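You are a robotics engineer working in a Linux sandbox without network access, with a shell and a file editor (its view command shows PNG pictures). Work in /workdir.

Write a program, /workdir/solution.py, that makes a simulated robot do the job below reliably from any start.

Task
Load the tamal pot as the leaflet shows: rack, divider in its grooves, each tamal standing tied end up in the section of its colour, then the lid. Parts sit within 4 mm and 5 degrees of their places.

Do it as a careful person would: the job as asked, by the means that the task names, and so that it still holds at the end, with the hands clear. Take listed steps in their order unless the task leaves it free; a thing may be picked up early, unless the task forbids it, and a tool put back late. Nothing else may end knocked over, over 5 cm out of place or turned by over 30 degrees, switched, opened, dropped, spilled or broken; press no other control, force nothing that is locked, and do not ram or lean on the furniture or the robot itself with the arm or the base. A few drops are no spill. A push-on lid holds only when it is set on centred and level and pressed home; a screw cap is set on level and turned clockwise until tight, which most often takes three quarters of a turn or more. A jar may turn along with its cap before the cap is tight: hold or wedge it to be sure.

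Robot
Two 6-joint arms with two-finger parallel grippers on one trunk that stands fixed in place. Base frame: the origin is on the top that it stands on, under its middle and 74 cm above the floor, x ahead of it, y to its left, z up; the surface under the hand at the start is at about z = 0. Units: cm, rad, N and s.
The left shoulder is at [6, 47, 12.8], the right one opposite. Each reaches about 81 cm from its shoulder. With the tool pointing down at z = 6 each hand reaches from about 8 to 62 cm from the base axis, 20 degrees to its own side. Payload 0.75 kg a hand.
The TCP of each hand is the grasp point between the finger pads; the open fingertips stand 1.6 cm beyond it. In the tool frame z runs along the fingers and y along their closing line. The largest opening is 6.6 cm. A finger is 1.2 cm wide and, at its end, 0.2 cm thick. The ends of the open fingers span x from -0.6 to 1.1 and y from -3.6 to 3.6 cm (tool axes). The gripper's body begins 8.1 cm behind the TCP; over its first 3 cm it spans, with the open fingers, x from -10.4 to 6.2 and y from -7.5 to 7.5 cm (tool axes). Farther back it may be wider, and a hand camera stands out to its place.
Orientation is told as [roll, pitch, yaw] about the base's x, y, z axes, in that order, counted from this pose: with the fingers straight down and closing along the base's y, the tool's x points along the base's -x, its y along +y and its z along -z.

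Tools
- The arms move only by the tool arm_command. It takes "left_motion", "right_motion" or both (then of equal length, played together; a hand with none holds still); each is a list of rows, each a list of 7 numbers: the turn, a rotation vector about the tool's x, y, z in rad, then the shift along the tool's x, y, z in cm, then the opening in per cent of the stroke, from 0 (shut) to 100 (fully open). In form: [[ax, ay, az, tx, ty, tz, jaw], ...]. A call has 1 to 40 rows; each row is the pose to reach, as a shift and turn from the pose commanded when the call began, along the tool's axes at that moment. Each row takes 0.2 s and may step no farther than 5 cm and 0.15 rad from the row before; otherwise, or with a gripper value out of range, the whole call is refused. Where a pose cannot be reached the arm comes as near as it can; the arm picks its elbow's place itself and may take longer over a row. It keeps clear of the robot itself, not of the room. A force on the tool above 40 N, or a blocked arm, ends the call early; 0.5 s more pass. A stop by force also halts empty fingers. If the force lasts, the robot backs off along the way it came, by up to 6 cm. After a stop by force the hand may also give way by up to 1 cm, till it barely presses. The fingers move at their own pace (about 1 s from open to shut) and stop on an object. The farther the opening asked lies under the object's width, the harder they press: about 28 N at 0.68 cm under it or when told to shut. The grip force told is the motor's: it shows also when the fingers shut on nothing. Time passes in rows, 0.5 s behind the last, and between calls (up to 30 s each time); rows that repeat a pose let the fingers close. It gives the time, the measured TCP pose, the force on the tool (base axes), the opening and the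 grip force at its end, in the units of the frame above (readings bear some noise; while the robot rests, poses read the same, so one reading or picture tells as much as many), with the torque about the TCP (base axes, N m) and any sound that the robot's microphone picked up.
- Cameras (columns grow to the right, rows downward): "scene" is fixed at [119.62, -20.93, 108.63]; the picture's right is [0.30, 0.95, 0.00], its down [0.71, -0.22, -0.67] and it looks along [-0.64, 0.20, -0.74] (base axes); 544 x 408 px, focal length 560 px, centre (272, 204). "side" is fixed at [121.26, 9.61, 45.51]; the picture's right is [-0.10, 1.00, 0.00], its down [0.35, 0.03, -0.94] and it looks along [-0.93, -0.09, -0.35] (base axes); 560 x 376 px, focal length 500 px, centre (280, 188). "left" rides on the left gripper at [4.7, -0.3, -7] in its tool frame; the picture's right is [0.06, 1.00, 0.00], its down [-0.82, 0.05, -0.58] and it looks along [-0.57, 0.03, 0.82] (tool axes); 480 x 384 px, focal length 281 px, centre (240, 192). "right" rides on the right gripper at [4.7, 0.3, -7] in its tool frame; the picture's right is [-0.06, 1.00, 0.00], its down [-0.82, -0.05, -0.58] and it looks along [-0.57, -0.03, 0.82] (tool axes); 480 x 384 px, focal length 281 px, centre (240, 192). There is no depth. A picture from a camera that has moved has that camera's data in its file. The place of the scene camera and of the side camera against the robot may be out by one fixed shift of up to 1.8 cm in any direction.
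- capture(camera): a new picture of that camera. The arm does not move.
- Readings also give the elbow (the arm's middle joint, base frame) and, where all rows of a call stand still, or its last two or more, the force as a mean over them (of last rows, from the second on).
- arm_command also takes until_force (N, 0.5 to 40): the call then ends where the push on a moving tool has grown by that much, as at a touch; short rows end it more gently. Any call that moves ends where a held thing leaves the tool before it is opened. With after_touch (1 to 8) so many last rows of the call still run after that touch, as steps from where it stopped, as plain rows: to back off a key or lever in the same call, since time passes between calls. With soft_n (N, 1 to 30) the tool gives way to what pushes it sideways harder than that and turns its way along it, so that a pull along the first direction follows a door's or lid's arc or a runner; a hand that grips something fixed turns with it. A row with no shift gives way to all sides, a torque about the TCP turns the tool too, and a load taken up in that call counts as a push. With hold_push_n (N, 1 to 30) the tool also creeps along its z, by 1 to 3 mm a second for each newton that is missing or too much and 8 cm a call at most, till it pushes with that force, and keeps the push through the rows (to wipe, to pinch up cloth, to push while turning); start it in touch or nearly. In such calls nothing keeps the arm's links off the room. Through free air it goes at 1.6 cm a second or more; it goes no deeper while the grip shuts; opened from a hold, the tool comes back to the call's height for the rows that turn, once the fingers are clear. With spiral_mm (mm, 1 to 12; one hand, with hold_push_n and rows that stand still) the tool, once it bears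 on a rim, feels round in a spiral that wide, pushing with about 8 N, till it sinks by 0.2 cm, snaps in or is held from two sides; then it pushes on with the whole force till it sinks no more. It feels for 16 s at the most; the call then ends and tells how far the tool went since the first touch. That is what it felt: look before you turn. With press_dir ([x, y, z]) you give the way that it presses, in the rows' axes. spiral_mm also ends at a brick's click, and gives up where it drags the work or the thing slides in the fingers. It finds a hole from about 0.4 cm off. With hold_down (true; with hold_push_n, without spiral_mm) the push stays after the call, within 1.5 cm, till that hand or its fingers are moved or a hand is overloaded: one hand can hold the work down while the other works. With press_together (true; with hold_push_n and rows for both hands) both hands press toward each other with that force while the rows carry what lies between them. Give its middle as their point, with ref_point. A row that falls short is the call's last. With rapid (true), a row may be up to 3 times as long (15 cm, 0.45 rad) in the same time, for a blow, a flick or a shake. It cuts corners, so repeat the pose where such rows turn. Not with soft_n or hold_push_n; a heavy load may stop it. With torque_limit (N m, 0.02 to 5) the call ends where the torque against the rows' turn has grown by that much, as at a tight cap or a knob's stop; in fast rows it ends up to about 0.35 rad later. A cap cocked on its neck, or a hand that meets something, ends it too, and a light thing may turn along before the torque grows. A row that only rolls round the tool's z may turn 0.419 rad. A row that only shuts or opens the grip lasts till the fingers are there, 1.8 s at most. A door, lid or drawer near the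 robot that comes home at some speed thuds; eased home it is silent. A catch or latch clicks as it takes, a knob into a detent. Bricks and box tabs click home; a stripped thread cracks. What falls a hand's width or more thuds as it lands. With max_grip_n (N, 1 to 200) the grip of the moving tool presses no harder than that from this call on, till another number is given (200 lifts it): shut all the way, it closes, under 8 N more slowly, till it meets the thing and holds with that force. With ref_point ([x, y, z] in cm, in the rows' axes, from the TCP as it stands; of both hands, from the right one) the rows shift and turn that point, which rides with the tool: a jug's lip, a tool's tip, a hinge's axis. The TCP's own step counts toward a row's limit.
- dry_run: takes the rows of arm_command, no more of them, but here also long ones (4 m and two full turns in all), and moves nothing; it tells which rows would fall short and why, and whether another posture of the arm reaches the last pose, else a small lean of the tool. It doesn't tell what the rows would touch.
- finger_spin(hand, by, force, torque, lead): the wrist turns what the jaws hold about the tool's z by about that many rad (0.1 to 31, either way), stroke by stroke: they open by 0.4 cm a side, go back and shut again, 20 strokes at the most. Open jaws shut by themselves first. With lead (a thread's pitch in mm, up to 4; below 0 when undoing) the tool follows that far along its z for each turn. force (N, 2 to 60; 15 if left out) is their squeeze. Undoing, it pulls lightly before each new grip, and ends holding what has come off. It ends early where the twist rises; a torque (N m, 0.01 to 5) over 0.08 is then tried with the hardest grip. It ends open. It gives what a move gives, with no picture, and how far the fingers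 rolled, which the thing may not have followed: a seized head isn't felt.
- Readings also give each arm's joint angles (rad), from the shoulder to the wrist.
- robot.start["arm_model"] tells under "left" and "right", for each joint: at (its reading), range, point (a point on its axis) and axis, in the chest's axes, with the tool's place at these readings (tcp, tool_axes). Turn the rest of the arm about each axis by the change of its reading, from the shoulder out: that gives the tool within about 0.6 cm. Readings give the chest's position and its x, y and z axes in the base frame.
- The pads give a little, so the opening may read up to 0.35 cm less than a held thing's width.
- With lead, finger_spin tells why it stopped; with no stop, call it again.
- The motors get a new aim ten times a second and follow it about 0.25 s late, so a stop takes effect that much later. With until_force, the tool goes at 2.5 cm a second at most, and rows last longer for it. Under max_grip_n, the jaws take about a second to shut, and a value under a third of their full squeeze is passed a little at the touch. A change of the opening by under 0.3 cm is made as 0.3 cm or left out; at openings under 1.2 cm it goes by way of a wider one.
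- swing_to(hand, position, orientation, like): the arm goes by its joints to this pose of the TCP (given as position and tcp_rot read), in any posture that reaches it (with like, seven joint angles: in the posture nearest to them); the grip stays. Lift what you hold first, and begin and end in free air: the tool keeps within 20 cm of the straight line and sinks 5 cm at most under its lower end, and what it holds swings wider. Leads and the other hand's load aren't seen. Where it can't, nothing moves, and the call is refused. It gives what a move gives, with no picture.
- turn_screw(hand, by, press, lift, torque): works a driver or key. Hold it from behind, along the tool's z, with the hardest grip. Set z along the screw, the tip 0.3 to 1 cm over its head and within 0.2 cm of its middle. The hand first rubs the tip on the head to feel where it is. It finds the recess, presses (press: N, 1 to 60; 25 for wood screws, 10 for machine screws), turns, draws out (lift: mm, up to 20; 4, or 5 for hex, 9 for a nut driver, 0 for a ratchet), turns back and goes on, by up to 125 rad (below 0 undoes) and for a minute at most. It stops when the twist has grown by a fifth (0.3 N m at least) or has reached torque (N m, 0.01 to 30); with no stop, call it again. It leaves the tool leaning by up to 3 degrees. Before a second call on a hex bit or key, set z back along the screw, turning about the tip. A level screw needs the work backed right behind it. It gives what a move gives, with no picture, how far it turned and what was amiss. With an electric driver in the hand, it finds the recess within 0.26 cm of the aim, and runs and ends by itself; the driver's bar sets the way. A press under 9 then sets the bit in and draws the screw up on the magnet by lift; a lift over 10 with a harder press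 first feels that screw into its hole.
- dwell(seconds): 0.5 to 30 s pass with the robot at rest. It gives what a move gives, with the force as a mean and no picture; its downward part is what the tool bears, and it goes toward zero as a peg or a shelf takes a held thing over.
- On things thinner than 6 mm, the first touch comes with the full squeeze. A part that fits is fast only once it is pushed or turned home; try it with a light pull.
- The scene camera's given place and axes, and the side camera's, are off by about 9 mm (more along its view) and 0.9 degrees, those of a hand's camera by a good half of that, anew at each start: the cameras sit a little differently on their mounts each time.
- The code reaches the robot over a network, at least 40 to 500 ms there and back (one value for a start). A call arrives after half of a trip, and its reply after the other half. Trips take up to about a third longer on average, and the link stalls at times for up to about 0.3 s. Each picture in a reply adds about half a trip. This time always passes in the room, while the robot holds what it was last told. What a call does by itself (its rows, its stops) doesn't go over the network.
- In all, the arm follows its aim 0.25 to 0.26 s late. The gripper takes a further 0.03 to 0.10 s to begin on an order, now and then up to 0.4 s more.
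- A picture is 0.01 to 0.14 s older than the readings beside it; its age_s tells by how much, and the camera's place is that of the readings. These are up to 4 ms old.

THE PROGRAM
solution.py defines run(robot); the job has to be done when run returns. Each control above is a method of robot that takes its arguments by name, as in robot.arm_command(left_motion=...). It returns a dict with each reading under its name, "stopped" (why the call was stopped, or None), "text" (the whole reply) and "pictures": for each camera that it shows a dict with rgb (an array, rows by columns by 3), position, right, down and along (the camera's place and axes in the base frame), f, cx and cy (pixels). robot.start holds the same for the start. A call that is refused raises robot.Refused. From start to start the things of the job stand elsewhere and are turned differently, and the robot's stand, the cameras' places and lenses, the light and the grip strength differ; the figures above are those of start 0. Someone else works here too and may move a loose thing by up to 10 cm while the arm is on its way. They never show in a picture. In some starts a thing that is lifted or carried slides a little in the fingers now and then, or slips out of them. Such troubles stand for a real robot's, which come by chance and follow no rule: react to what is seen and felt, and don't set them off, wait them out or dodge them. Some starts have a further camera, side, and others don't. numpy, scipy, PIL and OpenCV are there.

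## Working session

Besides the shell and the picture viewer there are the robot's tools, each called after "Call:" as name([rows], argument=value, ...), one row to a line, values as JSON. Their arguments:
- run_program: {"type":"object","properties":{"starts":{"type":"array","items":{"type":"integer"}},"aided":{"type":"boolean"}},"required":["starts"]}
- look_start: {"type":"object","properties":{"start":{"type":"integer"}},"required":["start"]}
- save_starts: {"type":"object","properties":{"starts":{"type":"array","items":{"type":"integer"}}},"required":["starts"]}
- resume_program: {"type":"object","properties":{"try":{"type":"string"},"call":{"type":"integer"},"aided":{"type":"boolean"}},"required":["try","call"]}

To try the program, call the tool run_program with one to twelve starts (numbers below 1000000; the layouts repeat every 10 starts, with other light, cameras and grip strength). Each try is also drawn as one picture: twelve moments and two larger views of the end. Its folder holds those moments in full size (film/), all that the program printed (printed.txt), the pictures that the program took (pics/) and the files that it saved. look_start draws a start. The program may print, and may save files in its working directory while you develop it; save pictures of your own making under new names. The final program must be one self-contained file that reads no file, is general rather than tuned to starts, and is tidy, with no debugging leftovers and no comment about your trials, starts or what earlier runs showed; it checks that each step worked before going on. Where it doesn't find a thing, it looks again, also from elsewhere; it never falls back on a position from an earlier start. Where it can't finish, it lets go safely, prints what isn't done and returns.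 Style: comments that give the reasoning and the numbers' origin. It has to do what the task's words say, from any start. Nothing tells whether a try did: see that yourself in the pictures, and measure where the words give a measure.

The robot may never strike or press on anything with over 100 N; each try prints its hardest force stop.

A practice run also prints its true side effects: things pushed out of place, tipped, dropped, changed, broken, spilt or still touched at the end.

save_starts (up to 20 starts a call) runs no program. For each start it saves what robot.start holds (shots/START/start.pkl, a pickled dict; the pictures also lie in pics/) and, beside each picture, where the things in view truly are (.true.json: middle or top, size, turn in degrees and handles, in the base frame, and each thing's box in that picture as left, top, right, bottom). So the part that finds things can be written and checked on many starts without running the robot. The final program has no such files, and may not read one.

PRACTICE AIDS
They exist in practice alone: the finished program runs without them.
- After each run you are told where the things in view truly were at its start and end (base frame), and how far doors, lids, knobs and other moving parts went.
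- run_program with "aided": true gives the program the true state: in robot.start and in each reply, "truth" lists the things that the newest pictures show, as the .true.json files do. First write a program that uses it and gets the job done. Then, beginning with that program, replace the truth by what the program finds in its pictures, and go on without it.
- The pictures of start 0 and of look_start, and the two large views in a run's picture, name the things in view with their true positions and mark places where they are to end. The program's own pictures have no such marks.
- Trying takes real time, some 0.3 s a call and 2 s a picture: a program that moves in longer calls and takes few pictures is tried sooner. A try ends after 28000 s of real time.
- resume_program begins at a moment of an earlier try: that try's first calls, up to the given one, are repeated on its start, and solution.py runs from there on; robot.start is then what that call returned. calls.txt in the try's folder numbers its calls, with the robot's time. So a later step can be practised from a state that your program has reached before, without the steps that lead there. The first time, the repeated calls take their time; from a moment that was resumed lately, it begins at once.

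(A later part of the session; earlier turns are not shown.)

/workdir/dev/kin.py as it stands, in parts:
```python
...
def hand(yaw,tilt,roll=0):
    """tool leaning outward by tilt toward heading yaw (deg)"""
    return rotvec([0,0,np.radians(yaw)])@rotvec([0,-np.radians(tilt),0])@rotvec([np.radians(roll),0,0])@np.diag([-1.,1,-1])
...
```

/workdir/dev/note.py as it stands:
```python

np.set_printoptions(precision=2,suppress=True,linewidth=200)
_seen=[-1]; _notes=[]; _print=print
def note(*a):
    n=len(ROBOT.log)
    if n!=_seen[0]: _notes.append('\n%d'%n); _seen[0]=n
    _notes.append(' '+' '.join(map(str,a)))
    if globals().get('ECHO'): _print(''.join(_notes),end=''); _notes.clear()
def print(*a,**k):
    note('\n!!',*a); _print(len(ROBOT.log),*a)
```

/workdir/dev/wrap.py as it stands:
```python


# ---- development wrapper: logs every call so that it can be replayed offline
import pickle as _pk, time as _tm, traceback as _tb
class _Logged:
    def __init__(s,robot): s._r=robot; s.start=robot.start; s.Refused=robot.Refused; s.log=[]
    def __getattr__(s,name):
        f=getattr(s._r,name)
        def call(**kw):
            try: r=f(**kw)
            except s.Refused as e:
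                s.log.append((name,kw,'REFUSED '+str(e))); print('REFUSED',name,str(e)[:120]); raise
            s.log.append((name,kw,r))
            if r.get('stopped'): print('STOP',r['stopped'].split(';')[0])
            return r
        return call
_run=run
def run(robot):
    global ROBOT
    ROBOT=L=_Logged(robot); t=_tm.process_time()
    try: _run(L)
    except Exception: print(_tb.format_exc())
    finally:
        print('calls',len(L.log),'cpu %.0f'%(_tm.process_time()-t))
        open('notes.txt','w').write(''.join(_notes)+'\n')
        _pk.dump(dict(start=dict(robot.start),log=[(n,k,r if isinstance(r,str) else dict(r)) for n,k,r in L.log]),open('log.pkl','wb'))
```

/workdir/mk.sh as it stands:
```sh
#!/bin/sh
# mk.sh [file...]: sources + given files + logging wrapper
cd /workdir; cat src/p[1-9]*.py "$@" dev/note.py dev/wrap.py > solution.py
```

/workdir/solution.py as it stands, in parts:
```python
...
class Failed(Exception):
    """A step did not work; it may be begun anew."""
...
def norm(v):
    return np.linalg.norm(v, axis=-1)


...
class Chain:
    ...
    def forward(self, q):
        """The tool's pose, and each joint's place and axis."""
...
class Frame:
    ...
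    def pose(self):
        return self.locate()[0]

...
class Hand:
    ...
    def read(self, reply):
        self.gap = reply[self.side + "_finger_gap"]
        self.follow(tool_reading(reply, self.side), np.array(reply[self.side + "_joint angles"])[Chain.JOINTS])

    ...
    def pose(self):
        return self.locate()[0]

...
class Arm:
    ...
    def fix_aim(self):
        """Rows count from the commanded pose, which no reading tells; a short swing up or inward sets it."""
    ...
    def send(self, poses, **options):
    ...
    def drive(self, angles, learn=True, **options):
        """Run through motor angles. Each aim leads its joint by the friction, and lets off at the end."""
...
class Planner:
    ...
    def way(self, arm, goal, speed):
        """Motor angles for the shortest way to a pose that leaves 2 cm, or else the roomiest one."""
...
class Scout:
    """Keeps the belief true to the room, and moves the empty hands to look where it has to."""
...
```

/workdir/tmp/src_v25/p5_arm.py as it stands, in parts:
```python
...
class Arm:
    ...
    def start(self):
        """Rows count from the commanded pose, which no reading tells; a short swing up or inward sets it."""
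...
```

Call:
run_program(starts=[40,41,42,43,44,45])

```text
start 40: the program ran to its end; ended at 694 s after 348 calls; force stops 0; side effects: none; picture: runs/030_start40/film.png
truly, at the start (base frame, cm): steaming rack middle [42.8, -18.0, 7.5], turned 135.0 degrees; pot divider middle [50.2, 3.2, 5.8], turned -165.0 degrees; green tamal middle [13.4, 19.1, 6.4], turned 135.0 degrees; green tamal middle [22.6, 19.8, 6.4], turned 135.0 degrees; green tamal middle [4.2, 18.4, 6.4], turned 135.0 degrees; red tamal middle [14.1, 28.3, 6.4], turned 135.0 degrees; red tamal middle [12.7, 9.9, 6.4], turned 135.0 degrees; red tamal middle [17.7, 14.8, 6.4], turned 135.0 degrees; pink tamal middle [18.4, 24.0, 6.4], turned 135.0 degrees; pink tamal middle [9.2, 23.3, 6.4], turned 135.0 degrees; pink tamal middle [8.5, 14.1, 6.4], turned 135.0 degrees; domed lid middle [62.8, -16.8, 5.0], turned 135.0 degrees; tamal pot middle [27.9, -1.1, 7.0], turned 135.0 degrees; tamal work board middle [36.4, -0.4, 1.5], turned 135.0 degrees; leaflet middle [19.0, -25.7, 13.3], turned 140.0 degrees
truly, at the end (base frame, cm): steaming rack middle [27.9, -1.1, 7.9], turned 136.0 degrees; pot divider middle [25.8, -0.5, 8.8], turned -105.0 degrees; green tamal middle [22.1, -2.2, 9.4], turned -134.0 degrees; green tamal middle [26.9, -6.7, 9.4], turned -134.0 degrees; green tamal middle [25.0, -4.0, 9.4], turned 46.0 degrees; red tamal middle [31.6, -2.3, 9.4], turned 165.0 degrees; red tamal middle [33.3, 0.8, 9.4], turned 166.0 degrees; red tamal middle [31.4, -5.9, 9.4], turned 166.0 degrees; pink tamal middle [30.0, 4.1, 9.4], turned -74.0 degrees; pink tamal middle [27.0, 2.5, 9.4], turned -74.0 degrees; pink tamal middle [23.4, 2.3, 9.4], turned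 105.0 degrees; domed lid middle [27.8, -1.2, 15.6], turned 136.0 degrees; leaflet middle [19.0, -25.7, 13.3], turned 140.0 degrees; tamal pot middle [27.9, -1.1, 7.0], turned 135.0 degrees; tamal work board middle [36.4, -0.4, 1.5], turned 135.0 degrees
The pot is loaded and closed.

start 41: the program ran to its end; ended at 1192 s after 476 calls; force stops 0; side effects: none; picture: runs/030_start41/film.png
truly, at the start (base frame, cm): steaming rack middle [42.8, -18.0, 7.5], turned 135.0 degrees; pot divider middle [50.2, 3.2, 5.8], turned -165.0 degrees; green tamal middle [13.4, 19.1, 6.4], turned 135.0 degrees; green tamal middle [22.6, 19.8, 6.4], turned 135.0 degrees; green tamal middle [4.2, 18.4, 6.4], turned 135.0 degrees; red tamal middle [14.1, 28.3, 6.4], turned 135.0 degrees; red tamal middle [12.7, 9.9, 6.4], turned 135.0 degrees; red tamal middle [17.7, 14.8, 6.4], turned 135.0 degrees; pink tamal middle [18.4, 24.0, 6.4], turned 135.0 degrees; pink tamal middle [9.2, 23.3, 6.4], turned 135.0 degrees; pink tamal middle [8.5, 14.1, 6.4], turned 135.0 degrees; domed lid middle [62.8, -16.8, 5.0], turned 135.0 degrees; leaflet middle [20.7, -30.9, 13.3], turned 131.0 degrees; tamal pot middle [27.9, -1.1, 7.0], turned 135.0 degrees; tamal work board middle [36.4, -0.4, 1.5], turned 135.0 degrees
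truly, at the end (base frame, cm): steaming rack middle [27.8, -1.1, 7.9], turned 136.0 degrees; pot divider middle [25.9, -0.6, 8.8], turned -104.0 degrees; green tamal middle [25.1, -4.2, 9.4], turned -52.0 degrees; green tamal middle [22.2, -1.8, 9.4], turned -134.0 degrees; green tamal middle [27.0, -7.1, 9.4], turned 45.0 degrees; red tamal middle [31.6, -2.2, 9.4], turned 165.0 degrees; red tamal middle [33.2, 0.7, 9.4], turned 165.0 degrees; red tamal middle [31.5, -5.7, 9.4], turned 166.0 degrees; pink tamal middle [29.9, 4.2, 9.4], turned -75.0 degrees; pink tamal middle [26.9, 2.5, 9.4], turned -74.0 degrees; pink tamal middle [23.4, 2.3, 9.4], turned 104.0 degrees; domed lid middle [27.8, -1.1, 15.6], turned 137.0 degrees; leaflet middle [20.7, -30.9, 13.3], turned 131.0 degrees; tamal pot middle [27.9, -1.1, 7.0], turned 135.0 degrees; tamal work board middle [36.4, -0.4, 1.5], turned 135.0 degrees
Beginning anew: the left arm was stopped in row 12 (left hand): the held thing left the tool.
Beginning anew: the left arm was stopped in row 7 (left hand): the held thing left the tool.
Beginning anew: the green tamal is no longer where it was.
The pot is loaded and closed.

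start 42: the program ran to its end; ended at 817 s after 394 calls; force stops 0; side effects: none; picture: runs/030_start42/film.png
truly, at the start (base frame, cm): steaming rack middle [42.8, -18.0, 7.5], turned 135.0 degrees; pot divider middle [50.2, 3.2, 5.8], turned -165.0 degrees; green tamal middle [13.4, 19.1, 6.4], turned 135.0 degrees; green tamal middle [22.6, 19.8, 6.4], turned 135.0 degrees; green tamal middle [4.2, 18.4, 6.4], turned 135.0 degrees; red tamal middle [14.1, 28.3, 6.4], turned 135.0 degrees; red tamal middle [12.7, 9.9, 6.4], turned 135.0 degrees; red tamal middle [17.7, 14.8, 6.4], turned 135.0 degrees; pink tamal middle [18.4, 24.0, 6.4], turned 135.0 degrees; pink tamal middle [9.2, 23.3, 6.4], turned 135.0 degrees; pink tamal middle [8.5, 14.1, 6.4], turned 135.0 degrees; domed lid middle [62.8, -16.8, 5.0], turned 135.0 degrees; tamal pot middle [28.0, -1.1, 7.0], turned 135.0 degrees; tamal work board middle [36.4, -0.4, 1.5], turned 135.0 degrees; leaflet middle [21.3, -28.4, 14.2], turned 121.0 degrees
truly, at the end (base frame, cm): steaming rack middle [28.0, -1.1, 7.9], turned 135.0 degrees; pot divider middle [26.0, -0.4, 8.8], turned -105.0 degrees; green tamal middle [22.3, -1.9, 9.4], turned 45.0 degrees; green tamal middle [27.1, -6.5, 9.4], turned -135.0 degrees; green tamal middle [25.2, -3.8, 9.4], turned 45.0 degrees; red tamal middle [31.7, -1.8, 9.4], turned 166.0 degrees; red tamal middle [33.6, 1.1, 9.4], turned 163.0 degrees; red tamal middle [31.9, -5.4, 9.4], turned 168.0 degrees; pink tamal middle [30.1, 4.3, 9.4], turned -75.0 degrees; pink tamal middle [27.0, 2.8, 9.4], turned -77.0 degrees; pink tamal middle [23.7, 2.3, 9.4], turned 105.0 degrees; domed lid middle [28.1, -1.2, 15.6], turned -166.0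 degrees; leaflet middle [21.3, -28.4, 14.2], turned 121.0 degrees; tamal pot middle [28.0, -1.1, 7.0], turned 135.0 degrees; tamal work board middle [36.4, -0.4, 1.5], turned 135.0 degrees
Beginning anew: the left arm was stopped in row 10 (left hand): the held thing left the tool.
Beginning anew: the left arm was stopped in row 9 (left hand): the held thing left the tool.
The pot is loaded and closed.

start 43: the program ran to its end; ended at 759 s after 350 calls; force stops 0; side effects: none; picture: runs/030_start43/film.png
truly, at the start (base frame, cm): steaming rack middle [42.8, -18.0, 7.5], turned 135.0 degrees; pot divider middle [50.2, 3.2, 5.8], turned -165.0 degrees; green tamal middle [13.4, 19.1, 6.4], turned 135.0 degrees; green tamal middle [22.6, 19.8, 6.4], turned 135.0 degrees; green tamal middle [4.2, 18.4, 6.4], turned 135.0 degrees; red tamal middle [14.1, 28.3, 6.4], turned 135.0 degrees; red tamal middle [12.7, 9.9, 6.4], turned 135.0 degrees; red tamal middle [17.7, 14.8, 6.4], turned 135.0 degrees; pink tamal middle [18.4, 24.0, 6.4], turned 135.0 degrees; pink tamal middle [9.2, 23.3, 6.4], turned 135.0 degrees; pink tamal middle [8.5, 14.1, 6.4], turned 135.0 degrees; domed lid middle [62.8, -16.8, 5.0], turned 135.0 degrees; tamal pot middle [27.9, -1.1, 7.0], turned 135.0 degrees; tamal work board middle [36.4, -0.4, 1.5], turned 135.0 degrees; leaflet middle [21.6, -26.9, 13.9], turned 124.0 degrees
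truly, at the end (base frame, cm): steaming rack middle [27.8, -1.1, 7.9], turned 136.0 degrees; pot divider middle [25.8, -0.5, 8.8], turned -105.0 degrees; green tamal middle [22.3, -1.8, 9.4], turned -136.0 degrees; green tamal middle [25.2, -3.9, 9.4], turned 45.0 degrees; green tamal middle [27.1, -6.8, 9.4], turned 45.0 degrees; red tamal middle [31.7, -2.0, 9.4], turned 165.0 degrees; red tamal middle [33.6, 1.1, 9.4], turned 165.0 degrees; red tamal middle [31.7, -5.6, 9.4], turned 165.0 degrees; pink tamal middle [30.0, 4.3, 9.4], turned -75.0 degrees; pink tamal middle [27.0, 2.7, 9.4], turned -76.0 degrees; pink tamal middle [23.7, 2.4, 9.4], turned 105.0 degrees; domed lid middle [27.9, -1.1, 15.6], turned 136.0 degrees; leaflet middle [21.2, -26.9, 13.9], turned 124.0 degrees; tamal pot middle [27.9, -1.1, 7.0], turned 135.0 degrees; tamal work board middle [36.4, -0.4, 1.5], turned 135.0 degrees
The pot is loaded and closed.

start 44: the program ran to its end; ended at 977 s after 463 calls; force stops 0; side effects: none; picture: runs/030_start44/film.png
truly, at the start (base frame, cm): steaming rack middle [42.8, -18.0, 7.5], turned 135.0 degrees; pot divider middle [50.2, 3.2, 5.8], turned -165.0 degrees; green tamal middle [13.4, 19.1, 6.4], turned 135.0 degrees; green tamal middle [22.6, 19.8, 6.4], turned 135.0 degrees; green tamal middle [4.2, 18.4, 6.4], turned 135.0 degrees; red tamal middle [14.1, 28.3, 6.4], turned 135.0 degrees; red tamal middle [12.7, 9.9, 6.4], turned 135.0 degrees; red tamal middle [17.7, 14.8, 6.4], turned 135.0 degrees; pink tamal middle [18.4, 24.0, 6.4], turned 135.0 degrees; pink tamal middle [9.2, 23.3, 6.4], turned 135.0 degrees; pink tamal middle [8.5, 14.1, 6.4], turned 135.0 degrees; domed lid middle [62.8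, -16.8, 5.0], turned 135.0 degrees; tamal pot middle [27.9, -1.1, 7.0], turned 135.0 degrees; tamal work board middle [36.4, -0.4, 1.5], turned 135.0 degrees; leaflet middle [24.4, -30.6, 13.3], turned 132.0 degrees
truly, at the end (base frame, cm): steaming rack middle [27.9, -1.2, 7.9], turned 135.0 degrees; pot divider middle [25.9, -0.6, 8.8], turned -105.0 degrees; green tamal middle [22.2, -1.9, 9.4], turned 45.0 degrees; green tamal middle [27.0, -6.8, 9.4], turned -135.0 degrees; green tamal middle [25.1, -4.0, 9.4], turned 44.0 degrees; red tamal middle [31.9, -2.2, 9.4], turned 165.0 degrees; red tamal middle [33.4, 0.8, 9.4], turned 166.0 degrees; red tamal middle [31.4, -5.7, 9.4], turned 165.0 degrees; pink tamal middle [27.0, 2.5, 9.4], turned -77.0 degrees; pink tamal middle [30.1, 4.2, 9.4], turned -75.0 degrees; pink tamal middle [23.6, 2.3, 9.4], turned 107.0 degrees; domed lid middle [27.9, -1.3, 15.6], turned 136.0 degrees; leaflet middle [24.4, -30.6, 13.3], turned 132.0 degrees; tamal pot middle [27.9, -1.2, 7.0], turned 135.0 degrees; tamal work board middle [36.4, -0.4, 1.5], turned 135.0 degrees
Beginning anew: the red tamal has slid too far to be carried.
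Beginning anew: the left arm was stopped in row 9 (left hand): the held thing left the tool.
Beginning anew: the left arm was stopped in row 9 (left hand): the held thing left the tool.
The pot is loaded and closed.

start 45: the program ran to its end; ended at 712 s after 375 calls; force stops 0; side effects: none; picture: runs/030_start45/film.png
truly, at the start (base frame, cm): steaming rack middle [42.8, -18.0, 7.5], turned 135.0 degrees; pot divider middle [50.2, 3.2, 5.8], turned -165.0 degrees; green tamal middle [13.4, 19.1, 6.4], turned 135.0 degrees; green tamal middle [22.6, 19.8, 6.4], turned 135.0 degrees; green tamal middle [4.2, 18.4, 6.4], turned 135.0 degrees; red tamal middle [14.1, 28.3, 6.4], turned 135.0 degrees; red tamal middle [12.7, 9.9, 6.4], turned 135.0 degrees; red tamal middle [17.7, 14.8, 6.4], turned 135.0 degrees; pink tamal middle [18.4, 24.0, 6.4], turned 135.0 degrees; pink tamal middle [9.2, 23.3, 6.4], turned 135.0 degrees; pink tamal middle [8.5, 14.1, 6.4], turned 135.0 degrees; domed lid middle [62.8, -16.8, 5.0], turned 135.0 degrees; tamal pot middle [27.9, -1.1, 7.0], turned 135.0 degrees; tamal work board middle [36.4, -0.4, 1.5], turned 135.0 degrees; leaflet middle [21.4, -27.7, 13.3], turned 140.0 degrees
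truly, at the end (base frame, cm): steaming rack middle [27.9, -1.2, 7.9], turned 135.0 degrees; pot divider middle [25.9, -0.6, 8.8], turned -105.0 degrees; green tamal middle [22.2, -2.1, 9.4], turned 45.0 degrees; green tamal middle [27.2, -6.8, 9.4], turned -137.0 degrees; green tamal middle [25.0, -3.9, 9.4], turned 45.0 degrees; red tamal middle [31.5, -1.9, 9.4], turned 164.0 degrees; red tamal middle [33.3, 1.1, 9.4], turned 164.0 degrees; red tamal middle [31.6, -5.6, 9.4], turned 164.0 degrees; pink tamal middle [30.0, 4.1, 9.4], turned -76.0 degrees; pink tamal middle [26.9, 2.6, 9.4], turned -76.0 degrees; pink tamal middle [23.5, 2.4, 9.4], turned 104.0 degrees; domed lid middle [28.0, -1.1, 15.6], turned 135.0 degrees; leaflet middle [21.4, -27.7, 13.3], turned 140.0 degrees; tamal pot middle [27.9, -1.1, 7.0], turned 135.0 degrees; tamal work board middle [36.4, -0.4, 1.5], turned 135.0 degrees
Beginning anew: the left arm was stopped in row 8 (left hand): the held thing left the tool.
The pot is loaded and closed.
```

View /workdir/runs/030_start41/film.png

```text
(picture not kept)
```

```bash
cd /workdir && ls runs && ls runs/030_start41 runs/030_start41/film && ls runs/030_start41/pics | wc -l && du -sh runs && df -h /workdir | tail -1 && cp solution.py tmp/final_v30.py && head -5 runs/030_start41/calls.txt
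```

```text
026_start20
026_start21
026_start22
026_start23
026_start24
026_start25
026_start26
026_start28
026_start3
026_start7
026_start8
026_start9
027_start2
027_start3
027_start5
027_start6
027_start7
027_start8
028_start2
028_start3
028_start4
028_start6
028_start7
028_start9
029_start3
029_start30
029_start31
029_start32
029_start35
029_start36
029_start38
030_start40
030_start41
030_start42
030_start43
030_start44
030_start45
runs/030_start41:
calls.txt
film
film.png
pics
printed.txt
solution.py

runs/030_start41/film:
00_0s.png
01_62s.png
02_119s.png
03_199s.png
04_301s.png
05_428s.png
06_607s.png
07_709s.png
08_845s.png
09_954s.png
10_1098s.png
11_1192s.png
386
3.8G	runs
/dev/vda        252G  5.4G   76G   7% /
1 17.5 s swing_to
2 18.9 s swing_to
3 23.8 s arm_command
4 24.3 s capture
5 30.2 s arm_command
```

```bash
cd /workdir && for d in runs/02[6-9]*; do grep -h -i "anew\|giving\|Not in place\|Error" $d/printed.txt | sed "s|^|$(basename $d) |" | cut -c1-150; done; cat dev/pr.sh; cat dev/judge.py
```

```text
027_start2 128 Beginning anew: the left arm was stopped in row 10 (left hand): the held thing left the tool.
027_start2 274 Beginning anew: the red tamal has slid too far to be carried.
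027_start2 463 Beginning anew: no arm can take the lid.
027_start2 466 Beginning anew: no arm can take the lid.
027_start2 470 Beginning anew: no arm can take the lid.
027_start2 473 Beginning anew: no arm can take the lid.
027_start2 477 Beginning anew: no arm can take the lid.
027_start2 481 Beginning anew: no arm can take the lid.
027_start2 485 Beginning anew: no arm can take the lid.
027_start2 488 Beginning anew: no arm can take the lid.
027_start2 492 Beginning anew: no arm can take the lid.
027_start2 496 Beginning anew: no arm can take the lid.
027_start2 499 Beginning anew: no arm can take the lid.
027_start2 503 Beginning anew: no arm can take the lid.
027_start2 506 Beginning anew: no arm can take the lid.
027_start2 507 Not in place: lid.
027_start3 437 Beginning anew: no arm can take the lid.
027_start3 440 Beginning anew: no arm can take the lid.
027_start3 443 Beginning anew: no arm can take the lid.
027_start3 447 Beginning anew: no arm can take the lid.
027_start3 450 Beginning anew: no arm can take the lid.
027_start3 454 Beginning anew: no arm can take the lid.
027_start3 457 Beginning anew: no arm can take the lid.
027_start3 461 Beginning anew: no arm can take the lid.
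027_start3 464 Beginning anew: no arm can take the lid.
027_start3 468 Beginning anew: no arm can take the lid.
027_start3 472 Beginning anew: no arm can take the lid.
027_start3 475 Beginning anew: no arm can take the lid.
027_start3 478 Beginning anew: no arm can take the lid.
027_start3 479 Not in place: lid.
027_start5 20 Beginning anew: the right hand's camera doesn't show the pot and its fingers as it should.
027_start5 267 Beginning anew: the left arm was stopped in row 7 (left hand): the held thing left the tool.
027_start5 465 Beginning anew: no arm can take the lid.
027_start5 468 Beginning anew: no arm can take the lid.
027_start5 471 Beginning anew: no arm can take the lid.
027_start5 474 Beginning anew: no arm can take the lid.
027_start5 477 Beginning anew: no arm can take the lid.
027_start5 480 Beginning anew: no arm can take the lid.
027_start5 483 Beginning anew: no arm can take the lid.
027_start5 486 Beginning anew: no arm can take the lid.
027_start5 489 Beginning anew: no arm can take the lid.
027_start5 492 Beginning anew: no arm can take the lid.
027_start5 495 Beginning anew: no arm can take the lid.
027_start5 498 Beginning anew: no arm can take the lid.
027_start5 501 Beginning anew: no arm can take the lid.
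027_start5 501 Not in place: lid.
027_start6 66 Beginning anew: the divider is no longer where it was.
027_start6 85 Beginning anew: the left arm was stopped in row 10 (left hand): the held thing left the tool.
027_start6 236 Beginning anew: the red tamal is no longer where it was.
027_start6 388 Beginning anew: the left arm was stopped in row 9 (left hand): the held thing left the tool.
027_start6 468 Beginning anew: no arm can take the lid.
027_start6 471 Beginning anew: no arm can take the lid.
027_start6 474 Beginning anew: no arm can take the lid.
027_start6 477 Beginning anew: no arm can take the lid.
027_start6 480 Beginning anew: no arm can take the lid.
027_start6 484 Beginning anew: no arm can take the lid.
027_start6 487 Beginning anew: no arm can take the lid.
027_start6 490 Beginning anew: no arm can take the lid.
027_start6 493 Beginning anew: no arm can take the lid.
027_start6 497 Beginning anew: no arm can take the lid.
027_start6 500 Beginning anew: no arm can take the lid.
027_start6 504 Beginning anew: no arm can take the lid.
027_start6 507 Beginning anew: no arm can take the lid.
027_start6 508 Not in place: lid.
027_start7 424 Beginning anew: no arm can take the lid.
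027_start7 427 Beginning anew: no arm can take the lid.
027_start7 431 Beginning anew: no arm can take the lid.
027_start7 435 Beginning anew: no arm can take the lid.
027_start7 439 Beginning anew: no arm can take the lid.
027_start7 443 Beginning anew: no arm can take the lid.
027_start7 447 Beginning anew: no arm can take the lid.
027_start7 451 Beginning anew: no arm can take the lid.
027_start7 455 Beginning anew: no arm can take the lid.
027_start7 459 Beginning anew: no arm can take the lid.
027_start7 463 Beginning anew: no arm can take the lid.
027_start7 467 Beginning anew: no arm can take the lid.
027_start7 471 Beginning anew: no arm can take the lid.
027_start7 472 Not in place: lid.
027_start8 411 Beginning anew: no arm can take the lid.
027_start8 414 Beginning anew: no arm can take the lid.
027_start8 417 Beginning anew: no arm can take the lid.
027_start8 420 Beginning anew: no arm can take the lid.
027_start8 423 Beginning anew: no arm can take the lid.
027_start8 426 Beginning anew: no arm can take the lid.
027_start8 429 Beginning anew: no arm can take the lid.
027_start8 432 Beginning anew: no arm can take the lid.
027_start8 435 Beginning anew: no arm can take the lid.
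027_start8 438 Beginning anew: no arm can take the lid.
027_start8 441 Beginning anew: no arm can take the lid.
027_start8 444 Beginning anew: no arm can take the lid.
027_start8 447 Beginning anew: no arm can take the lid.
027_start8 447 Not in place: lid.
028_start2 40 Beginning anew: the rack is no longer where it was.
028_start2 163 Beginning anew: the left arm was stopped in row 8 (left hand): the held thing left the tool.
028_start2 283 Beginning anew: the left arm was stopped in row 9 (left hand): the held thing left the tool.
028_start2 394 Beginning anew: the left arm was stopped in row 7 (left hand): the held thing left the tool.
028_start3 233 Beginning anew: the green tamal doesn't go in.
028_start3 300 Beginning anew: the green tamal doesn't go in.
028_start3 333 Beginning anew: the left arm finds no free way.
028_start3 397 Beginning anew: the right arm finds no free way.
028_start3 631 Beginning anew: the pink tamal is no longer where it was.
028_start3 652 Beginning anew: the fingers didn't close on the pink tamal.
028_start3 676 Beginning anew: the fingers didn't close on the pink tamal.
028_start3 699 Beginning anew: the fingers didn't close on the pink tamal.
028_start3 720 Beginning anew: the fingers didn't close on the pink tamal.
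028_start3 741 Beginning anew: the fingers didn't close on the pink tamal.
028_start3 757 Beginning anew: the pink tamal is no longer where it was.
028_start3 772 Beginning anew: the pink tamal is no longer where it was.
028_start3 787 Beginning anew: the pink tamal is no longer where it was.
028_start3 806 Beginning anew: the fingers didn't close on the pink tamal.
028_start3 817 Beginning anew: no arm can take the pink tamal.
028_start3 827 Beginning anew: no arm can take the pink tamal.
028_start3 836 Beginning anew: no arm can take the pink tamal.
028_start3 845 Beginning anew: no arm can take the pink tamal.
028_start3 846 Not in place: pink tamal, lid.
028_start4 314 Beginning anew: the red tamal doesn't go in.
028_start4 373 Beginning anew: the red tamal doesn't go in.
028_start9 169 Beginning anew: the green tamal has slid too far to be carried.
029_start3 259 Beginning anew: the left arm was stopped in row 12 (left hand): the held thing left the tool.
029_start32 72 Beginning anew: the divider has slid too far to be carried.
029_start32 351 Beginning anew: the lid is no longer where it was.
#!/bin/sh
# pr.sh RUN from to : compact log
f=$(ls -d /workdir/runs/$1* | head -1)
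awk -v a=${2:-0} -v b=${3:-99999} '{ if ($1 ~ /^[0-9]+$/) n=$1; if (n>=a && n<=b) print }' $f/notes.txt | sed -E 's/\|see d[0-9.]* sc[0-9.]* +(pot|rack) sh0.[6-9][0-9]* su[0-4][0-9.]* +//g; s/\|glance [a-z]+ 0.[5-9][0-9]* //g; s/(divider|rack|lid|[a-z]+ tamal) sh/sh/g; s/Beginning anew: //; s/  +/ /g' | grep -vE '^[0-9]+ *$' | cut -c1-${W:-260}
"""judge.py RUN...: the last true state that an aided try saw, against the task's measures"""
import sys,pickle,glob,numpy as np
for run in sorted(sum((glob.glob(f'/workdir/runs/{a}*') for a in sys.argv[1:]),[])):
    L=pickle.load(open(run+'/log.pkl','rb'))['log']
    T=[r['truth'] for n,k,r in L if n=='capture' and any(t['name']=='tamal pot' for t in r.get('truth',[]))][-1]
    g=lambda n:[t for t in T if t['name']==n]
    pot=np.array(g('tamal pot')[0]['centre']); row=run.split('/')[-1]
    for n in('steaming rack','domed lid'):
        for t in g(n): row+=' | %s off %.2f z %.1f tilt %d'%(n.split()[-1],np.linalg.norm((t['centre']-pot)[:2]),t['foot_top_z'][0],t['tilt'])
    for t in g('pot divider'): row+=' | divider z %.1f yaw %d tilt %d'%(t['foot_top_z'][0],(t['yaw']-135+60)%120-60,t['tilt'])
    tam=[t for t in T if t['name'].endswith(' tamal')]
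    row+=' | %d tamales tilt<=%d z %s'%(len(tam),max(t['tilt'] for t in tam),sorted({t['foot_top_z'][0] for t in tam}))
    F=max(np.linalg.norm(r[s+'_force']) for n,k,r in L if not isinstance(r,str) and 'left_force' in r for s in('left','right'))
    print(row,'| Fmax %.0f'%F)
```

```bash
cd /workdir && python3 - <<'EOF'
from PIL import Image
import glob
fs=sorted(glob.glob('runs/030_start41/pics/*.png'))
print(len(fs)); print([f.split('/')[-1] for f in fs[40:110]])
EOF
```

```text
193
['104_left.png', '109_left.png', '111_right.png', '112_left.png', '117_right.png', '118_left.png', '122_right.png', '123_left.png', '126_right.png', '127_left.png', '130_right.png', '131_left.png', '133_right.png', '134_left.png', '138_right.png', '139_left.png', '142_right.png', '143_left.png', '144_scene.png', '146_right.png', '148_left.png', '151_left.png', '156_left.png', '159_right.png', '160_left.png', '168_right.png', '169_left.png', '170_scene.png', '172_right.png', '174_left.png', '177_left.png', '183_scene.png', '185_left.png', '187_left.png', '189_left.png', '191_left.png', '194_right.png', '196_left.png', '200_left.png', '204_left.png', '205_left.png', '209_left.png', '210_right.png', '213_left.png', '214_right.png', '218_left.png', '222_scene.png', '225_left.png', '227_left.png', '229_left.png', '231_left.png', '234_right.png', '236_left.png', '239_left.png', '248_scene.png', '250_left.png', '252_left.png', '254_left.png', '256_left.png', '258_right.png', '261_left.png', '264_left.png', '269_left.png', '271_right.png', '272_left.png', '281_right.png', '282_left.png', '283_scene.png', '285_right.png', '287_left.png']
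```

```bash
cd /workdir && cat > dev/faults.py <<'EOF'


# ---- development only: let go of a load on purpose, to exercise the recovery
_rng=None; _faults=[]
_travel=Scout.travel
P_NEAR,P_FAR,P_STEEL,MOST=0.25,0.06,0.0,3
def _faulty_travel(self,arm,goal):
    global _rng
    if _rng is None: _rng=np.random.default_rng(int(abs(sum(self.robot.start['left_position']))*1000+abs(sum(self.robot.start['pictures']['scene']['position']))*1000))
    part=arm.load
    if not part or len(_faults)>=MOST or part in _faults: return _travel(self,arm,goal)
    angles=self.planner.way(arm,goal,12.0); u=_rng.random(); k=None
    far=np.array([norm((arm.chain.forward(q)[0].t-arm.chain.forward(angles[0])[0].t)[:2]) for q in angles])
    if isinstance(part,Tamal):
        if u<P_NEAR: k=int(np.argmax(far>_rng.uniform(0.5,3.5)))
        elif u<P_NEAR+P_FAR: k=int(np.argmax(far>far.max()*_rng.uniform(0.3,0.99)))
    elif u<P_STEEL: k=int(len(angles)*_rng.uniform(0.1,0.45))
    if k is None: return arm.drive(angles)
    _faults.append(part)
    arm.drive(angles[:k+1])
    print('INJECT',part.name,part.pose.t.round(1))
    arm.opening=arm.hand.gap+1.3; arm.send([arm.aim]*4)
    arm.opening=0.0; arm.send([arm.aim]*4)
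    arm.fix_aim()
    raise Failed('injected slip')
Scout.travel=_faulty_travel
EOF
rm -rf runs/026_* runs/027_*; ./mk.sh dev/faults.py && python3 -c "import ast,sys; ast.parse(open('solution.py').read())"
```

```text
(no output)
```

Call:
run_program(starts=[20,21,22,24,25,26], aided=true)

```text
start 20: the program ran to its end; ended at 708 s after 297 calls; force stops 0; side effects: none; picture: runs/031_start20/film.png
truly, at the start (base frame, cm): steaming rack middle [42.8, -18.0, 7.5], turned 135.0 degrees; pot divider middle [50.2, 3.2, 5.8], turned -165.0 degrees; green tamal middle [13.4, 19.1, 6.4], turned 135.0 degrees; green tamal middle [22.6, 19.8, 6.4], turned 135.0 degrees; green tamal middle [4.2, 18.4, 6.4], turned 135.0 degrees; red tamal middle [14.1, 28.3, 6.4], turned 135.0 degrees; red tamal middle [12.7, 9.9, 6.4], turned 135.0 degrees; red tamal middle [17.7, 14.8, 6.4], turned 135.0 degrees; pink tamal middle [18.4, 24.0, 6.4], turned 135.0 degrees; pink tamal middle [9.2, 23.3, 6.4], turned 135.0 degrees; pink tamal middle [8.5, 14.1, 6.4], turned 135.0 degrees; domed lid middle [62.8, -16.8, 5.0], turned 135.0 degrees; tamal pot middle [27.9, -1.1, 7.0], turned 135.0 degrees; tamal work board middle [36.4, -0.4, 1.5], turned 135.0 degrees; leaflet middle [19.0, -25.7, 13.3], turned 140.0 degrees
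truly, at the end (base frame, cm): steaming rack middle [27.8, -1.2, 7.9], turned 136.0 degrees; pot divider middle [25.9, -0.8, 8.8], turned -105.0 degrees; green tamal middle [27.3, 4.1, 5.6], turned -82.0 degrees; green tamal middle [26.7, -6.9, 9.4], turned -135.0 degrees; green tamal middle [24.9, -4.1, 9.4], turned 46.0 degrees; red tamal middle [14.1, 28.3, 6.4], turned 135.0 degrees; red tamal middle [12.7, 9.9, 6.4], turned 135.0 degrees; red tamal middle [17.7, 14.8, 6.4], turned 135.0 degrees; pink tamal middle [18.4, 24.0, 6.4], turned 135.0 degrees; pink tamal middle [9.2, 23.3, 6.4], turned 135.0 degrees; pink tamal middle [8.5, 14.1, 6.4], turned 135.0 degrees; domed lid middle [62.8, -16.8, 5.0], turned 135.0 degrees; leaflet middle [19.0, -25.7, 13.3], turned 140.0 degrees; tamal pot middle [27.9, -1.2, 7.0], turned 135.0 degrees; tamal work board middle [36.4, -0.4, 1.5], turned 135.0 degrees
28 Beginning anew: the rack is no longer where it was.
168 INJECT green tamal [18.7  5.5 14.5]
171 Beginning anew: injected slip.
185 Beginning anew: no arm can take the green tamal.
194 Beginning anew: no arm can take the green tamal.
204 Beginning anew: no arm can take the green tamal.
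213 Beginning anew: no arm can take the green tamal.
222 Beginning anew: no arm can take the green tamal.
232 Beginning anew: no arm can take the green tamal.
242 Beginning anew: no arm can take the green tamal.
252 Beginning anew: no arm can take the green tamal.
262 Beginning anew: no arm can take the green tamal.
272 Beginning anew: no arm can take the green tamal.
285 Beginning anew: the green tamal is no longer where it was.
295 Beginning anew: no arm can take the green tamal.
297 Not in place: green tamal, red tamal, red tamal, red tamal, pink tamal, pink tamal, pink tamal, lid.
297 calls 297 cpu 203

start 21: the program ran to its end; ended at 929 s after 401 calls; force stops 1, the hardest at 40 N; side effects: none; picture: runs/031_start21/film.png
truly, at the start (base frame, cm): steaming rack middle [42.8, -18.0, 7.5], turned 135.0 degrees; pot divider middle [50.2, 3.2, 5.8], turned -165.0 degrees; green tamal middle [13.4, 19.1, 6.4], turned 135.0 degrees; green tamal middle [22.6, 19.8, 6.4], turned 135.0 degrees; green tamal middle [4.2, 18.4, 6.4], turned 135.0 degrees; red tamal middle [14.1, 28.3, 6.4], turned 135.0 degrees; red tamal middle [12.7, 9.9, 6.4], turned 135.0 degrees; red tamal middle [17.7, 14.8, 6.4], turned 135.0 degrees; pink tamal middle [18.4, 24.0, 6.4], turned 135.0 degrees; pink tamal middle [9.2, 23.3, 6.4], turned 135.0 degrees; pink tamal middle [8.5, 14.1, 6.4], turned 135.0 degrees; domed lid middle [62.8, -16.8, 5.0], turned 135.0 degrees; tamal pot middle [27.9, -1.1, 7.0], turned 135.0 degrees; tamal work board middle [36.4, -0.4, 1.5], turned 135.0 degrees; leaflet middle [20.7, -30.8, 13.3], turned 131.0 degrees
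truly, at the end (base frame, cm): steaming rack middle [27.9, -1.2, 7.9], turned 135.0 degrees; pot divider middle [25.8, -0.7, 8.8], turned -104.0 degrees; green tamal middle [25.2, -4.3, 9.4], turned 21.0 degrees; green tamal middle [50.5, 2.3, 6.4], turned 30.0 degrees; green tamal middle [26.8, -7.1, 9.4], turned 46.0 degrees; red tamal middle [14.2, 28.3, 6.4], turned 135.0 degrees; red tamal middle [12.7, 9.9, 6.4], turned 135.0 degrees; red tamal middle [17.7, 14.8, 6.4], turned 135.0 degrees; pink tamal middle [18.4, 24.0, 6.4], turned 135.0 degrees; pink tamal middle [9.2, 23.3, 6.4], turned 135.0 degrees; pink tamal middle [8.5, 14.1, 6.4], turned 135.0 degrees; domed lid middle [62.8, -16.9, 5.0], turned 135.0 degrees; tamal work board middle [36.4, -0.4, 1.5], turned 135.0 degrees; tamal pot middle [27.9, -1.2, 7.0], turned 135.0 degrees; leaflet middle [20.7, -30.8, 13.3], turned 131.0 degrees
125 INJECT green tamal [23.1 16.6 19.6]
128 Beginning anew: injected slip.
174 INJECT green tamal [17.5 11.4 13.5]
177 Beginning anew: injected slip.
215 Beginning anew: no arm can take the green tamal.
224 Beginning anew: no arm can take the green tamal.
233 Beginning anew: no arm can take the green tamal.
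242 Beginning anew: no arm can take the green tamal.
251 Beginning anew: no arm can take the green tamal.
260 Beginning anew: no arm can take the green tamal.
269 Beginning anew: no arm can take the green tamal.
302 STOP stopped in row 7 (left hand): the force on the tool passed its limit at 40 N (the readings are from after the stop)
303 Beginning anew: the left arm was stopped in row 7 (left hand): the force on the tool passed its limit at 40 N (the readings are from after the stop).
305 STOP stopped in row 2 (left hand): the force on the tool changed by as much as was asked
324 Beginning anew: the green tamal is no longer where it was.
339 Beginning anew: the green tamal is no longer where it was.
354 Beginning anew: the green tamal is no longer where it was.
369 Beginning anew: the green tamal is no longer where it was.
384 Beginning anew: the green tamal is no longer where it was.
399 Beginning anew: the green tamal is no longer where it was.
401 Not in place: green tamal, red tamal, red tamal, red tamal, pink tamal, pink tamal, pink tamal, lid.
401 calls 401 cpu 219

start 22: the program ran to its end; ended at 1672 s after 734 calls; force stops 0; side effects: ts green2 was dropped, not set down; ts red1 was dropped, not set down; ts green1 was dropped, not set down; picture: runs/031_start22/film.png
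truly, at the start (base frame, cm): steaming rack middle [42.8, -18.0, 7.5], turned 135.0 degrees; pot divider middle [50.2, 3.2, 5.8], turned -165.0 degrees; green tamal middle [13.4, 19.1, 6.4], turned 135.0 degrees; green tamal middle [22.6, 19.8, 6.4], turned 135.0 degrees; green tamal middle [4.2, 18.4, 6.4], turned 135.0 degrees; red tamal middle [14.1, 28.3, 6.4], turned 135.0 degrees; red tamal middle [12.7, 9.9, 6.4], turned 135.0 degrees; red tamal middle [17.7, 14.8, 6.4], turned 135.0 degrees; pink tamal middle [18.4, 24.0, 6.4], turned 135.0 degrees; pink tamal middle [9.2, 23.3, 6.4], turned 135.0 degrees; pink tamal middle [8.5, 14.1, 6.4], turned 135.0 degrees; domed lid middle [62.8, -16.8, 5.0], turned 135.0 degrees; tamal pot middle [28.0, -1.1, 7.0], turned 135.0 degrees; tamal work board middle [36.4, -0.4, 1.5], turned 135.0 degrees; leaflet middle [21.4, -28.3, 14.2], turned 121.0 degrees
truly, at the end (base frame, cm): steaming rack middle [28.0, -1.1, 7.9], turned 135.0 degrees; pot divider middle [26.1, -0.5, 8.8], turned -104.0 degrees; green tamal middle [27.4, -7.0, 9.4], turned 46.0 degrees; green tamal middle [22.3, -2.0, 9.4], turned 105.0 degrees; green tamal middle [25.3, -3.6, 9.4], turned -36.0 degrees; red tamal middle [31.9, -2.2, 9.4], turned 165.0 degrees; red tamal middle [33.5, 0.9, 9.4], turned 78.0 degrees; red tamal middle [31.7, -5.5, 9.4], turned 166.0 degrees; pink tamal middle [30.0, 4.2, 9.4], turned -76.0 degrees; pink tamal middle [27.0, 2.5, 9.4], turned -77.0 degrees; pink tamal middle [23.7, 2.6, 9.4], turned 108.0 degrees; domed lid middle [28.1, -1.1, 15.6], turned 136.0 degrees; leaflet middle [21.3, -28.3, 14.2], turned 121.0 degrees; tamal pot middle [28.0, -1.1, 7.0], turned 135.0 degrees; tamal work board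 middle [36.4, -0.4, 1.5], turned 135.0 degrees
109 INJECT green tamal [23.5 18.1 19.6]
112 Beginning anew: injected slip.
143 STOP stopped in row 9 (left hand): the held thing left the tool
144 Beginning anew: the left arm was stopped in row 9 (left hand): the held thing left the tool.
194 STOP stopped in row 6 (left hand): the held thing left the tool
195 Beginning anew: the left arm was stopped in row 6 (left hand): the held thing left the tool.
219 INJECT green tamal [ 6.7 17.1 19.6]
222 Beginning anew: injected slip.
263 Beginning anew: no arm can take the green tamal.
320 Beginning anew: the green tamal has slid too far to be carried.
386 Beginning anew: the green tamal is no longer where it was.
409 STOP stopped in row 13 (left hand): the held thing left the tool
410 Beginning anew: the left arm was stopped in row 13 (left hand): the held thing left the tool.
456 STOP stopped in row 7 (left hand): the held thing left the tool
457 Beginning anew: the left arm was stopped in row 7 (left hand): the held thing left the tool.
530 Beginning anew: the red tamal has slid too far to be carried.
563 INJECT red tamal [16.7  8.7 15.8]
566 Beginning anew: injected slip.
641 STOP stopped in row 8 (left hand): the held thing left the tool
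642 Beginning anew: the left arm was stopped in row 8 (left hand): the held thing left the tool.
734 The pot is loaded and closed.
734 calls 734 cpu 262

start 24: the program ran to its end; ended at 726 s after 306 calls; force stops 0; side effects: none; picture: runs/031_start24/film.png
truly, at the start (base frame, cm): steaming rack middle [42.8, -18.0, 7.5], turned 135.0 degrees; pot divider middle [50.2, 3.2, 5.8], turned -165.0 degrees; green tamal middle [13.4, 19.1, 6.4], turned 135.0 degrees; green tamal middle [22.6, 19.8, 6.4], turned 135.0 degrees; green tamal middle [4.2, 18.4, 6.4], turned 135.0 degrees; red tamal middle [14.1, 28.3, 6.4], turned 135.0 degrees; red tamal middle [12.7, 9.9, 6.4], turned 135.0 degrees; red tamal middle [17.7, 14.8, 6.4], turned 135.0 degrees; pink tamal middle [18.4, 24.0, 6.4], turned 135.0 degrees; pink tamal middle [9.2, 23.3, 6.4], turned 135.0 degrees; pink tamal middle [8.5, 14.1, 6.4], turned 135.0 degrees; domed lid middle [62.8, -16.8, 5.0], turned 135.0 degrees; tamal pot middle [27.9, -1.1, 7.0], turned 135.0 degrees; tamal work board middle [36.4, -0.4, 1.5], turned 135.0 degrees; leaflet middle [24.4, -30.6, 13.3], turned 132.0 degrees
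truly, at the end (base frame, cm): steaming rack middle [27.9, -1.2, 7.9], turned 135.0 degrees; pot divider middle [25.8, -0.7, 8.8], turned -105.0 degrees; green tamal middle [25.0, -3.9, 9.4], turned -129.0 degrees; green tamal middle [28.8, 9.8, 2.8], turned -102.0 degrees; green tamal middle [27.0, -7.0, 9.4], turned 46.0 degrees; red tamal middle [14.1, 28.3, 6.4], turned 135.0 degrees; red tamal middle [12.7, 9.9, 6.4], turned 135.0 degrees; red tamal middle [17.7, 14.8, 6.4], turned 135.0 degrees; pink tamal middle [18.4, 24.0, 6.4], turned 135.0 degrees; pink tamal middle [9.2, 23.3, 6.4], turned 135.0 degrees; pink tamal middle [8.5, 14.1, 6.4], turned 135.0 degrees; domed lid middle [62.8, -16.8, 5.0], turned 135.0 degrees; leaflet middle [24.4, -30.6, 13.3], turned 132.0 degrees; tamal pot middle [27.9, -1.1, 7.0], turned 135.0 degrees; tamal work board middle [36.4, -0.4, 1.5], turned 135.0 degrees
145 INJECT green tamal [23.3 16.  13. ]
148 Beginning anew: injected slip.
187 Beginning anew: no arm can take the green tamal.
196 Beginning anew: no arm can take the green tamal.
205 Beginning anew: no arm can take the green tamal.
214 Beginning anew: no arm can take the green tamal.
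223 Beginning anew: no arm can take the green tamal.
232 Beginning anew: no arm can take the green tamal.
241 Beginning anew: no arm can take the green tamal.
250 Beginning anew: no arm can take the green tamal.
259 Beginning anew: no arm can take the green tamal.
268 Beginning anew: no arm can take the green tamal.
277 Beginning anew: no arm can take the green tamal.
286 Beginning anew: no arm can take the green tamal.
295 Beginning anew: no arm can take the green tamal.
304 Beginning anew: no arm can take the green tamal.
306 Not in place: green tamal, red tamal, red tamal, red tamal, pink tamal, pink tamal, pink tamal, lid.
306 calls 306 cpu 221

start 25: the program ran to its end; ended at 1126 s after 527 calls; force stops 0; side effects: none; picture: runs/031_start25/film.png
truly, at the start (base frame, cm): steaming rack middle [42.8, -18.0, 7.5], turned 135.0 degrees; pot divider middle [50.2, 3.2, 5.8], turned -165.0 degrees; green tamal middle [13.4, 19.1, 6.4], turned 135.0 degrees; green tamal middle [22.6, 19.8, 6.4], turned 135.0 degrees; green tamal middle [4.2, 18.4, 6.4], turned 135.0 degrees; red tamal middle [14.1, 28.3, 6.4], turned 135.0 degrees; red tamal middle [12.7, 9.9, 6.4], turned 135.0 degrees; red tamal middle [17.7, 14.8, 6.4], turned 135.0 degrees; pink tamal middle [18.4, 24.0, 6.4], turned 135.0 degrees; pink tamal middle [9.2, 23.3, 6.4], turned 135.0 degrees; pink tamal middle [8.5, 14.1, 6.4], turned 135.0 degrees; domed lid middle [62.8, -16.8, 5.0], turned 135.0 degrees; tamal pot middle [27.9, -1.1, 7.0], turned 135.0 degrees; tamal work board middle [36.4, -0.4, 1.5], turned 135.0 degrees; leaflet middle [21.4, -27.7, 13.3], turned 140.0 degrees
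truly, at the end (base frame, cm): steaming rack middle [27.8, -1.1, 7.9], turned 135.0 degrees; pot divider middle [25.9, -0.7, 8.8], turned -105.0 degrees; green tamal middle [25.1, -3.8, 9.4], turned -134.0 degrees; green tamal middle [26.9, -6.6, 9.4], turned -135.0 degrees; green tamal middle [22.4, -2.0, 9.4], turned -17.0 degrees; red tamal middle [31.7, -2.2, 9.4], turned 165.0 degrees; red tamal middle [33.4, 1.1, 9.4], turned 166.0 degrees; red tamal middle [31.5, -5.8, 9.4], turned 167.0 degrees; pink tamal middle [29.9, 4.1, 9.4], turned -76.0 degrees; pink tamal middle [26.9, 2.6, 9.4], turned -74.0 degrees; pink tamal middle [23.5, 2.2, 9.4], turned 105.0 degrees; domed lid middle [27.8, -1.1, 15.6], turned 133.0 degrees; leaflet middle [21.4, -27.7, 13.3], turned 140.0 degrees; tamal pot middle [27.9, -1.1, 7.0], turned 135.0 degrees; tamal work board middle [36.4, -0.4, 1.5], turned 135.0 degrees
146 INJECT green tamal [ 6.5 17.1 12.8]
149 Beginning anew: injected slip.
187 STOP stopped in row 9 (left hand): the arm was blocked (hand on something outside)
188 Beginning anew: the left arm was stopped in row 9 (left hand): the arm was blocked (hand on something outside).
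246 Beginning anew: the green tamal is no longer where it was.
311 STOP stopped in row 8 (left hand): the held thing left the tool
312 Beginning anew: the left arm was stopped in row 8 (left hand): the held thing left the tool.
382 INJECT red tamal [15.4  9.3 15.7]
385 Beginning anew: injected slip.
527 The pot is loaded and closed.
527 calls 527 cpu 175

start 26: the program ran to its end; ended at 815 s after 409 calls; force stops 0; side effects: none; picture: runs/031_start26/film.png
truly, at the start (base frame, cm): steaming rack middle [42.8, -18.0, 7.5], turned 135.0 degrees; pot divider middle [50.2, 3.2, 5.8], turned -165.0 degrees; green tamal middle [13.4, 19.1, 6.4], turned 135.0 degrees; green tamal middle [22.6, 19.8, 6.4], turned 135.0 degrees; green tamal middle [4.2, 18.4, 6.4], turned 135.0 degrees; red tamal middle [14.1, 28.3, 6.4], turned 135.0 degrees; red tamal middle [12.7, 9.9, 6.4], turned 135.0 degrees; red tamal middle [17.7, 14.8, 6.4], turned 135.0 degrees; pink tamal middle [18.4, 24.0, 6.4], turned 135.0 degrees; pink tamal middle [9.2, 23.3, 6.4], turned 135.0 degrees; pink tamal middle [8.5, 14.1, 6.4], turned 135.0 degrees; domed lid middle [62.8, -16.8, 5.0], turned 135.0 degrees; tamal pot middle [27.9, -1.1, 7.0], turned 135.0 degrees; tamal work board middle [36.4, -0.4, 1.5], turned 135.0 degrees; leaflet middle [15.1, -27.8, 13.3], turned 146.0 degrees
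truly, at the end (base frame, cm): steaming rack middle [27.8, -1.2, 7.9], turned 135.0 degrees; pot divider middle [25.8, -0.6, 8.8], turned -105.0 degrees; green tamal middle [22.1, -1.8, 9.4], turned 45.0 degrees; green tamal middle [26.8, -6.8, 9.4], turned -136.0 degrees; green tamal middle [25.1, -3.9, 9.4], turned 44.0 degrees; red tamal middle [31.6, -2.2, 9.4], turned 165.0 degrees; red tamal middle [33.1, 1.2, 9.4], turned 165.0 degrees; red tamal middle [31.3, -5.6, 9.4], turned 165.0 degrees; pink tamal middle [26.9, 2.6, 9.4], turned -76.0 degrees; pink tamal middle [29.8, 4.3, 9.4], turned -73.0 degrees; pink tamal middle [23.2, 2.4, 9.4], turned 105.0 degrees; domed lid middle [27.9, -1.0, 15.6], turned 139.0 degrees; leaflet middle [15.1, -27.8, 13.3], turned 146.0 degrees; tamal pot middle [27.9, -1.1, 7.0], turned 135.0 degrees; tamal work board middle [36.4, -0.4, 1.5], turned 135.0 degrees
313 STOP stopped in row 9 (left hand): the held thing left the tool
314 Beginning anew: the left arm was stopped in row 9 (left hand): the held thing left the tool.
409 The pot is loaded and closed.
409 calls 409 cpu 112
```

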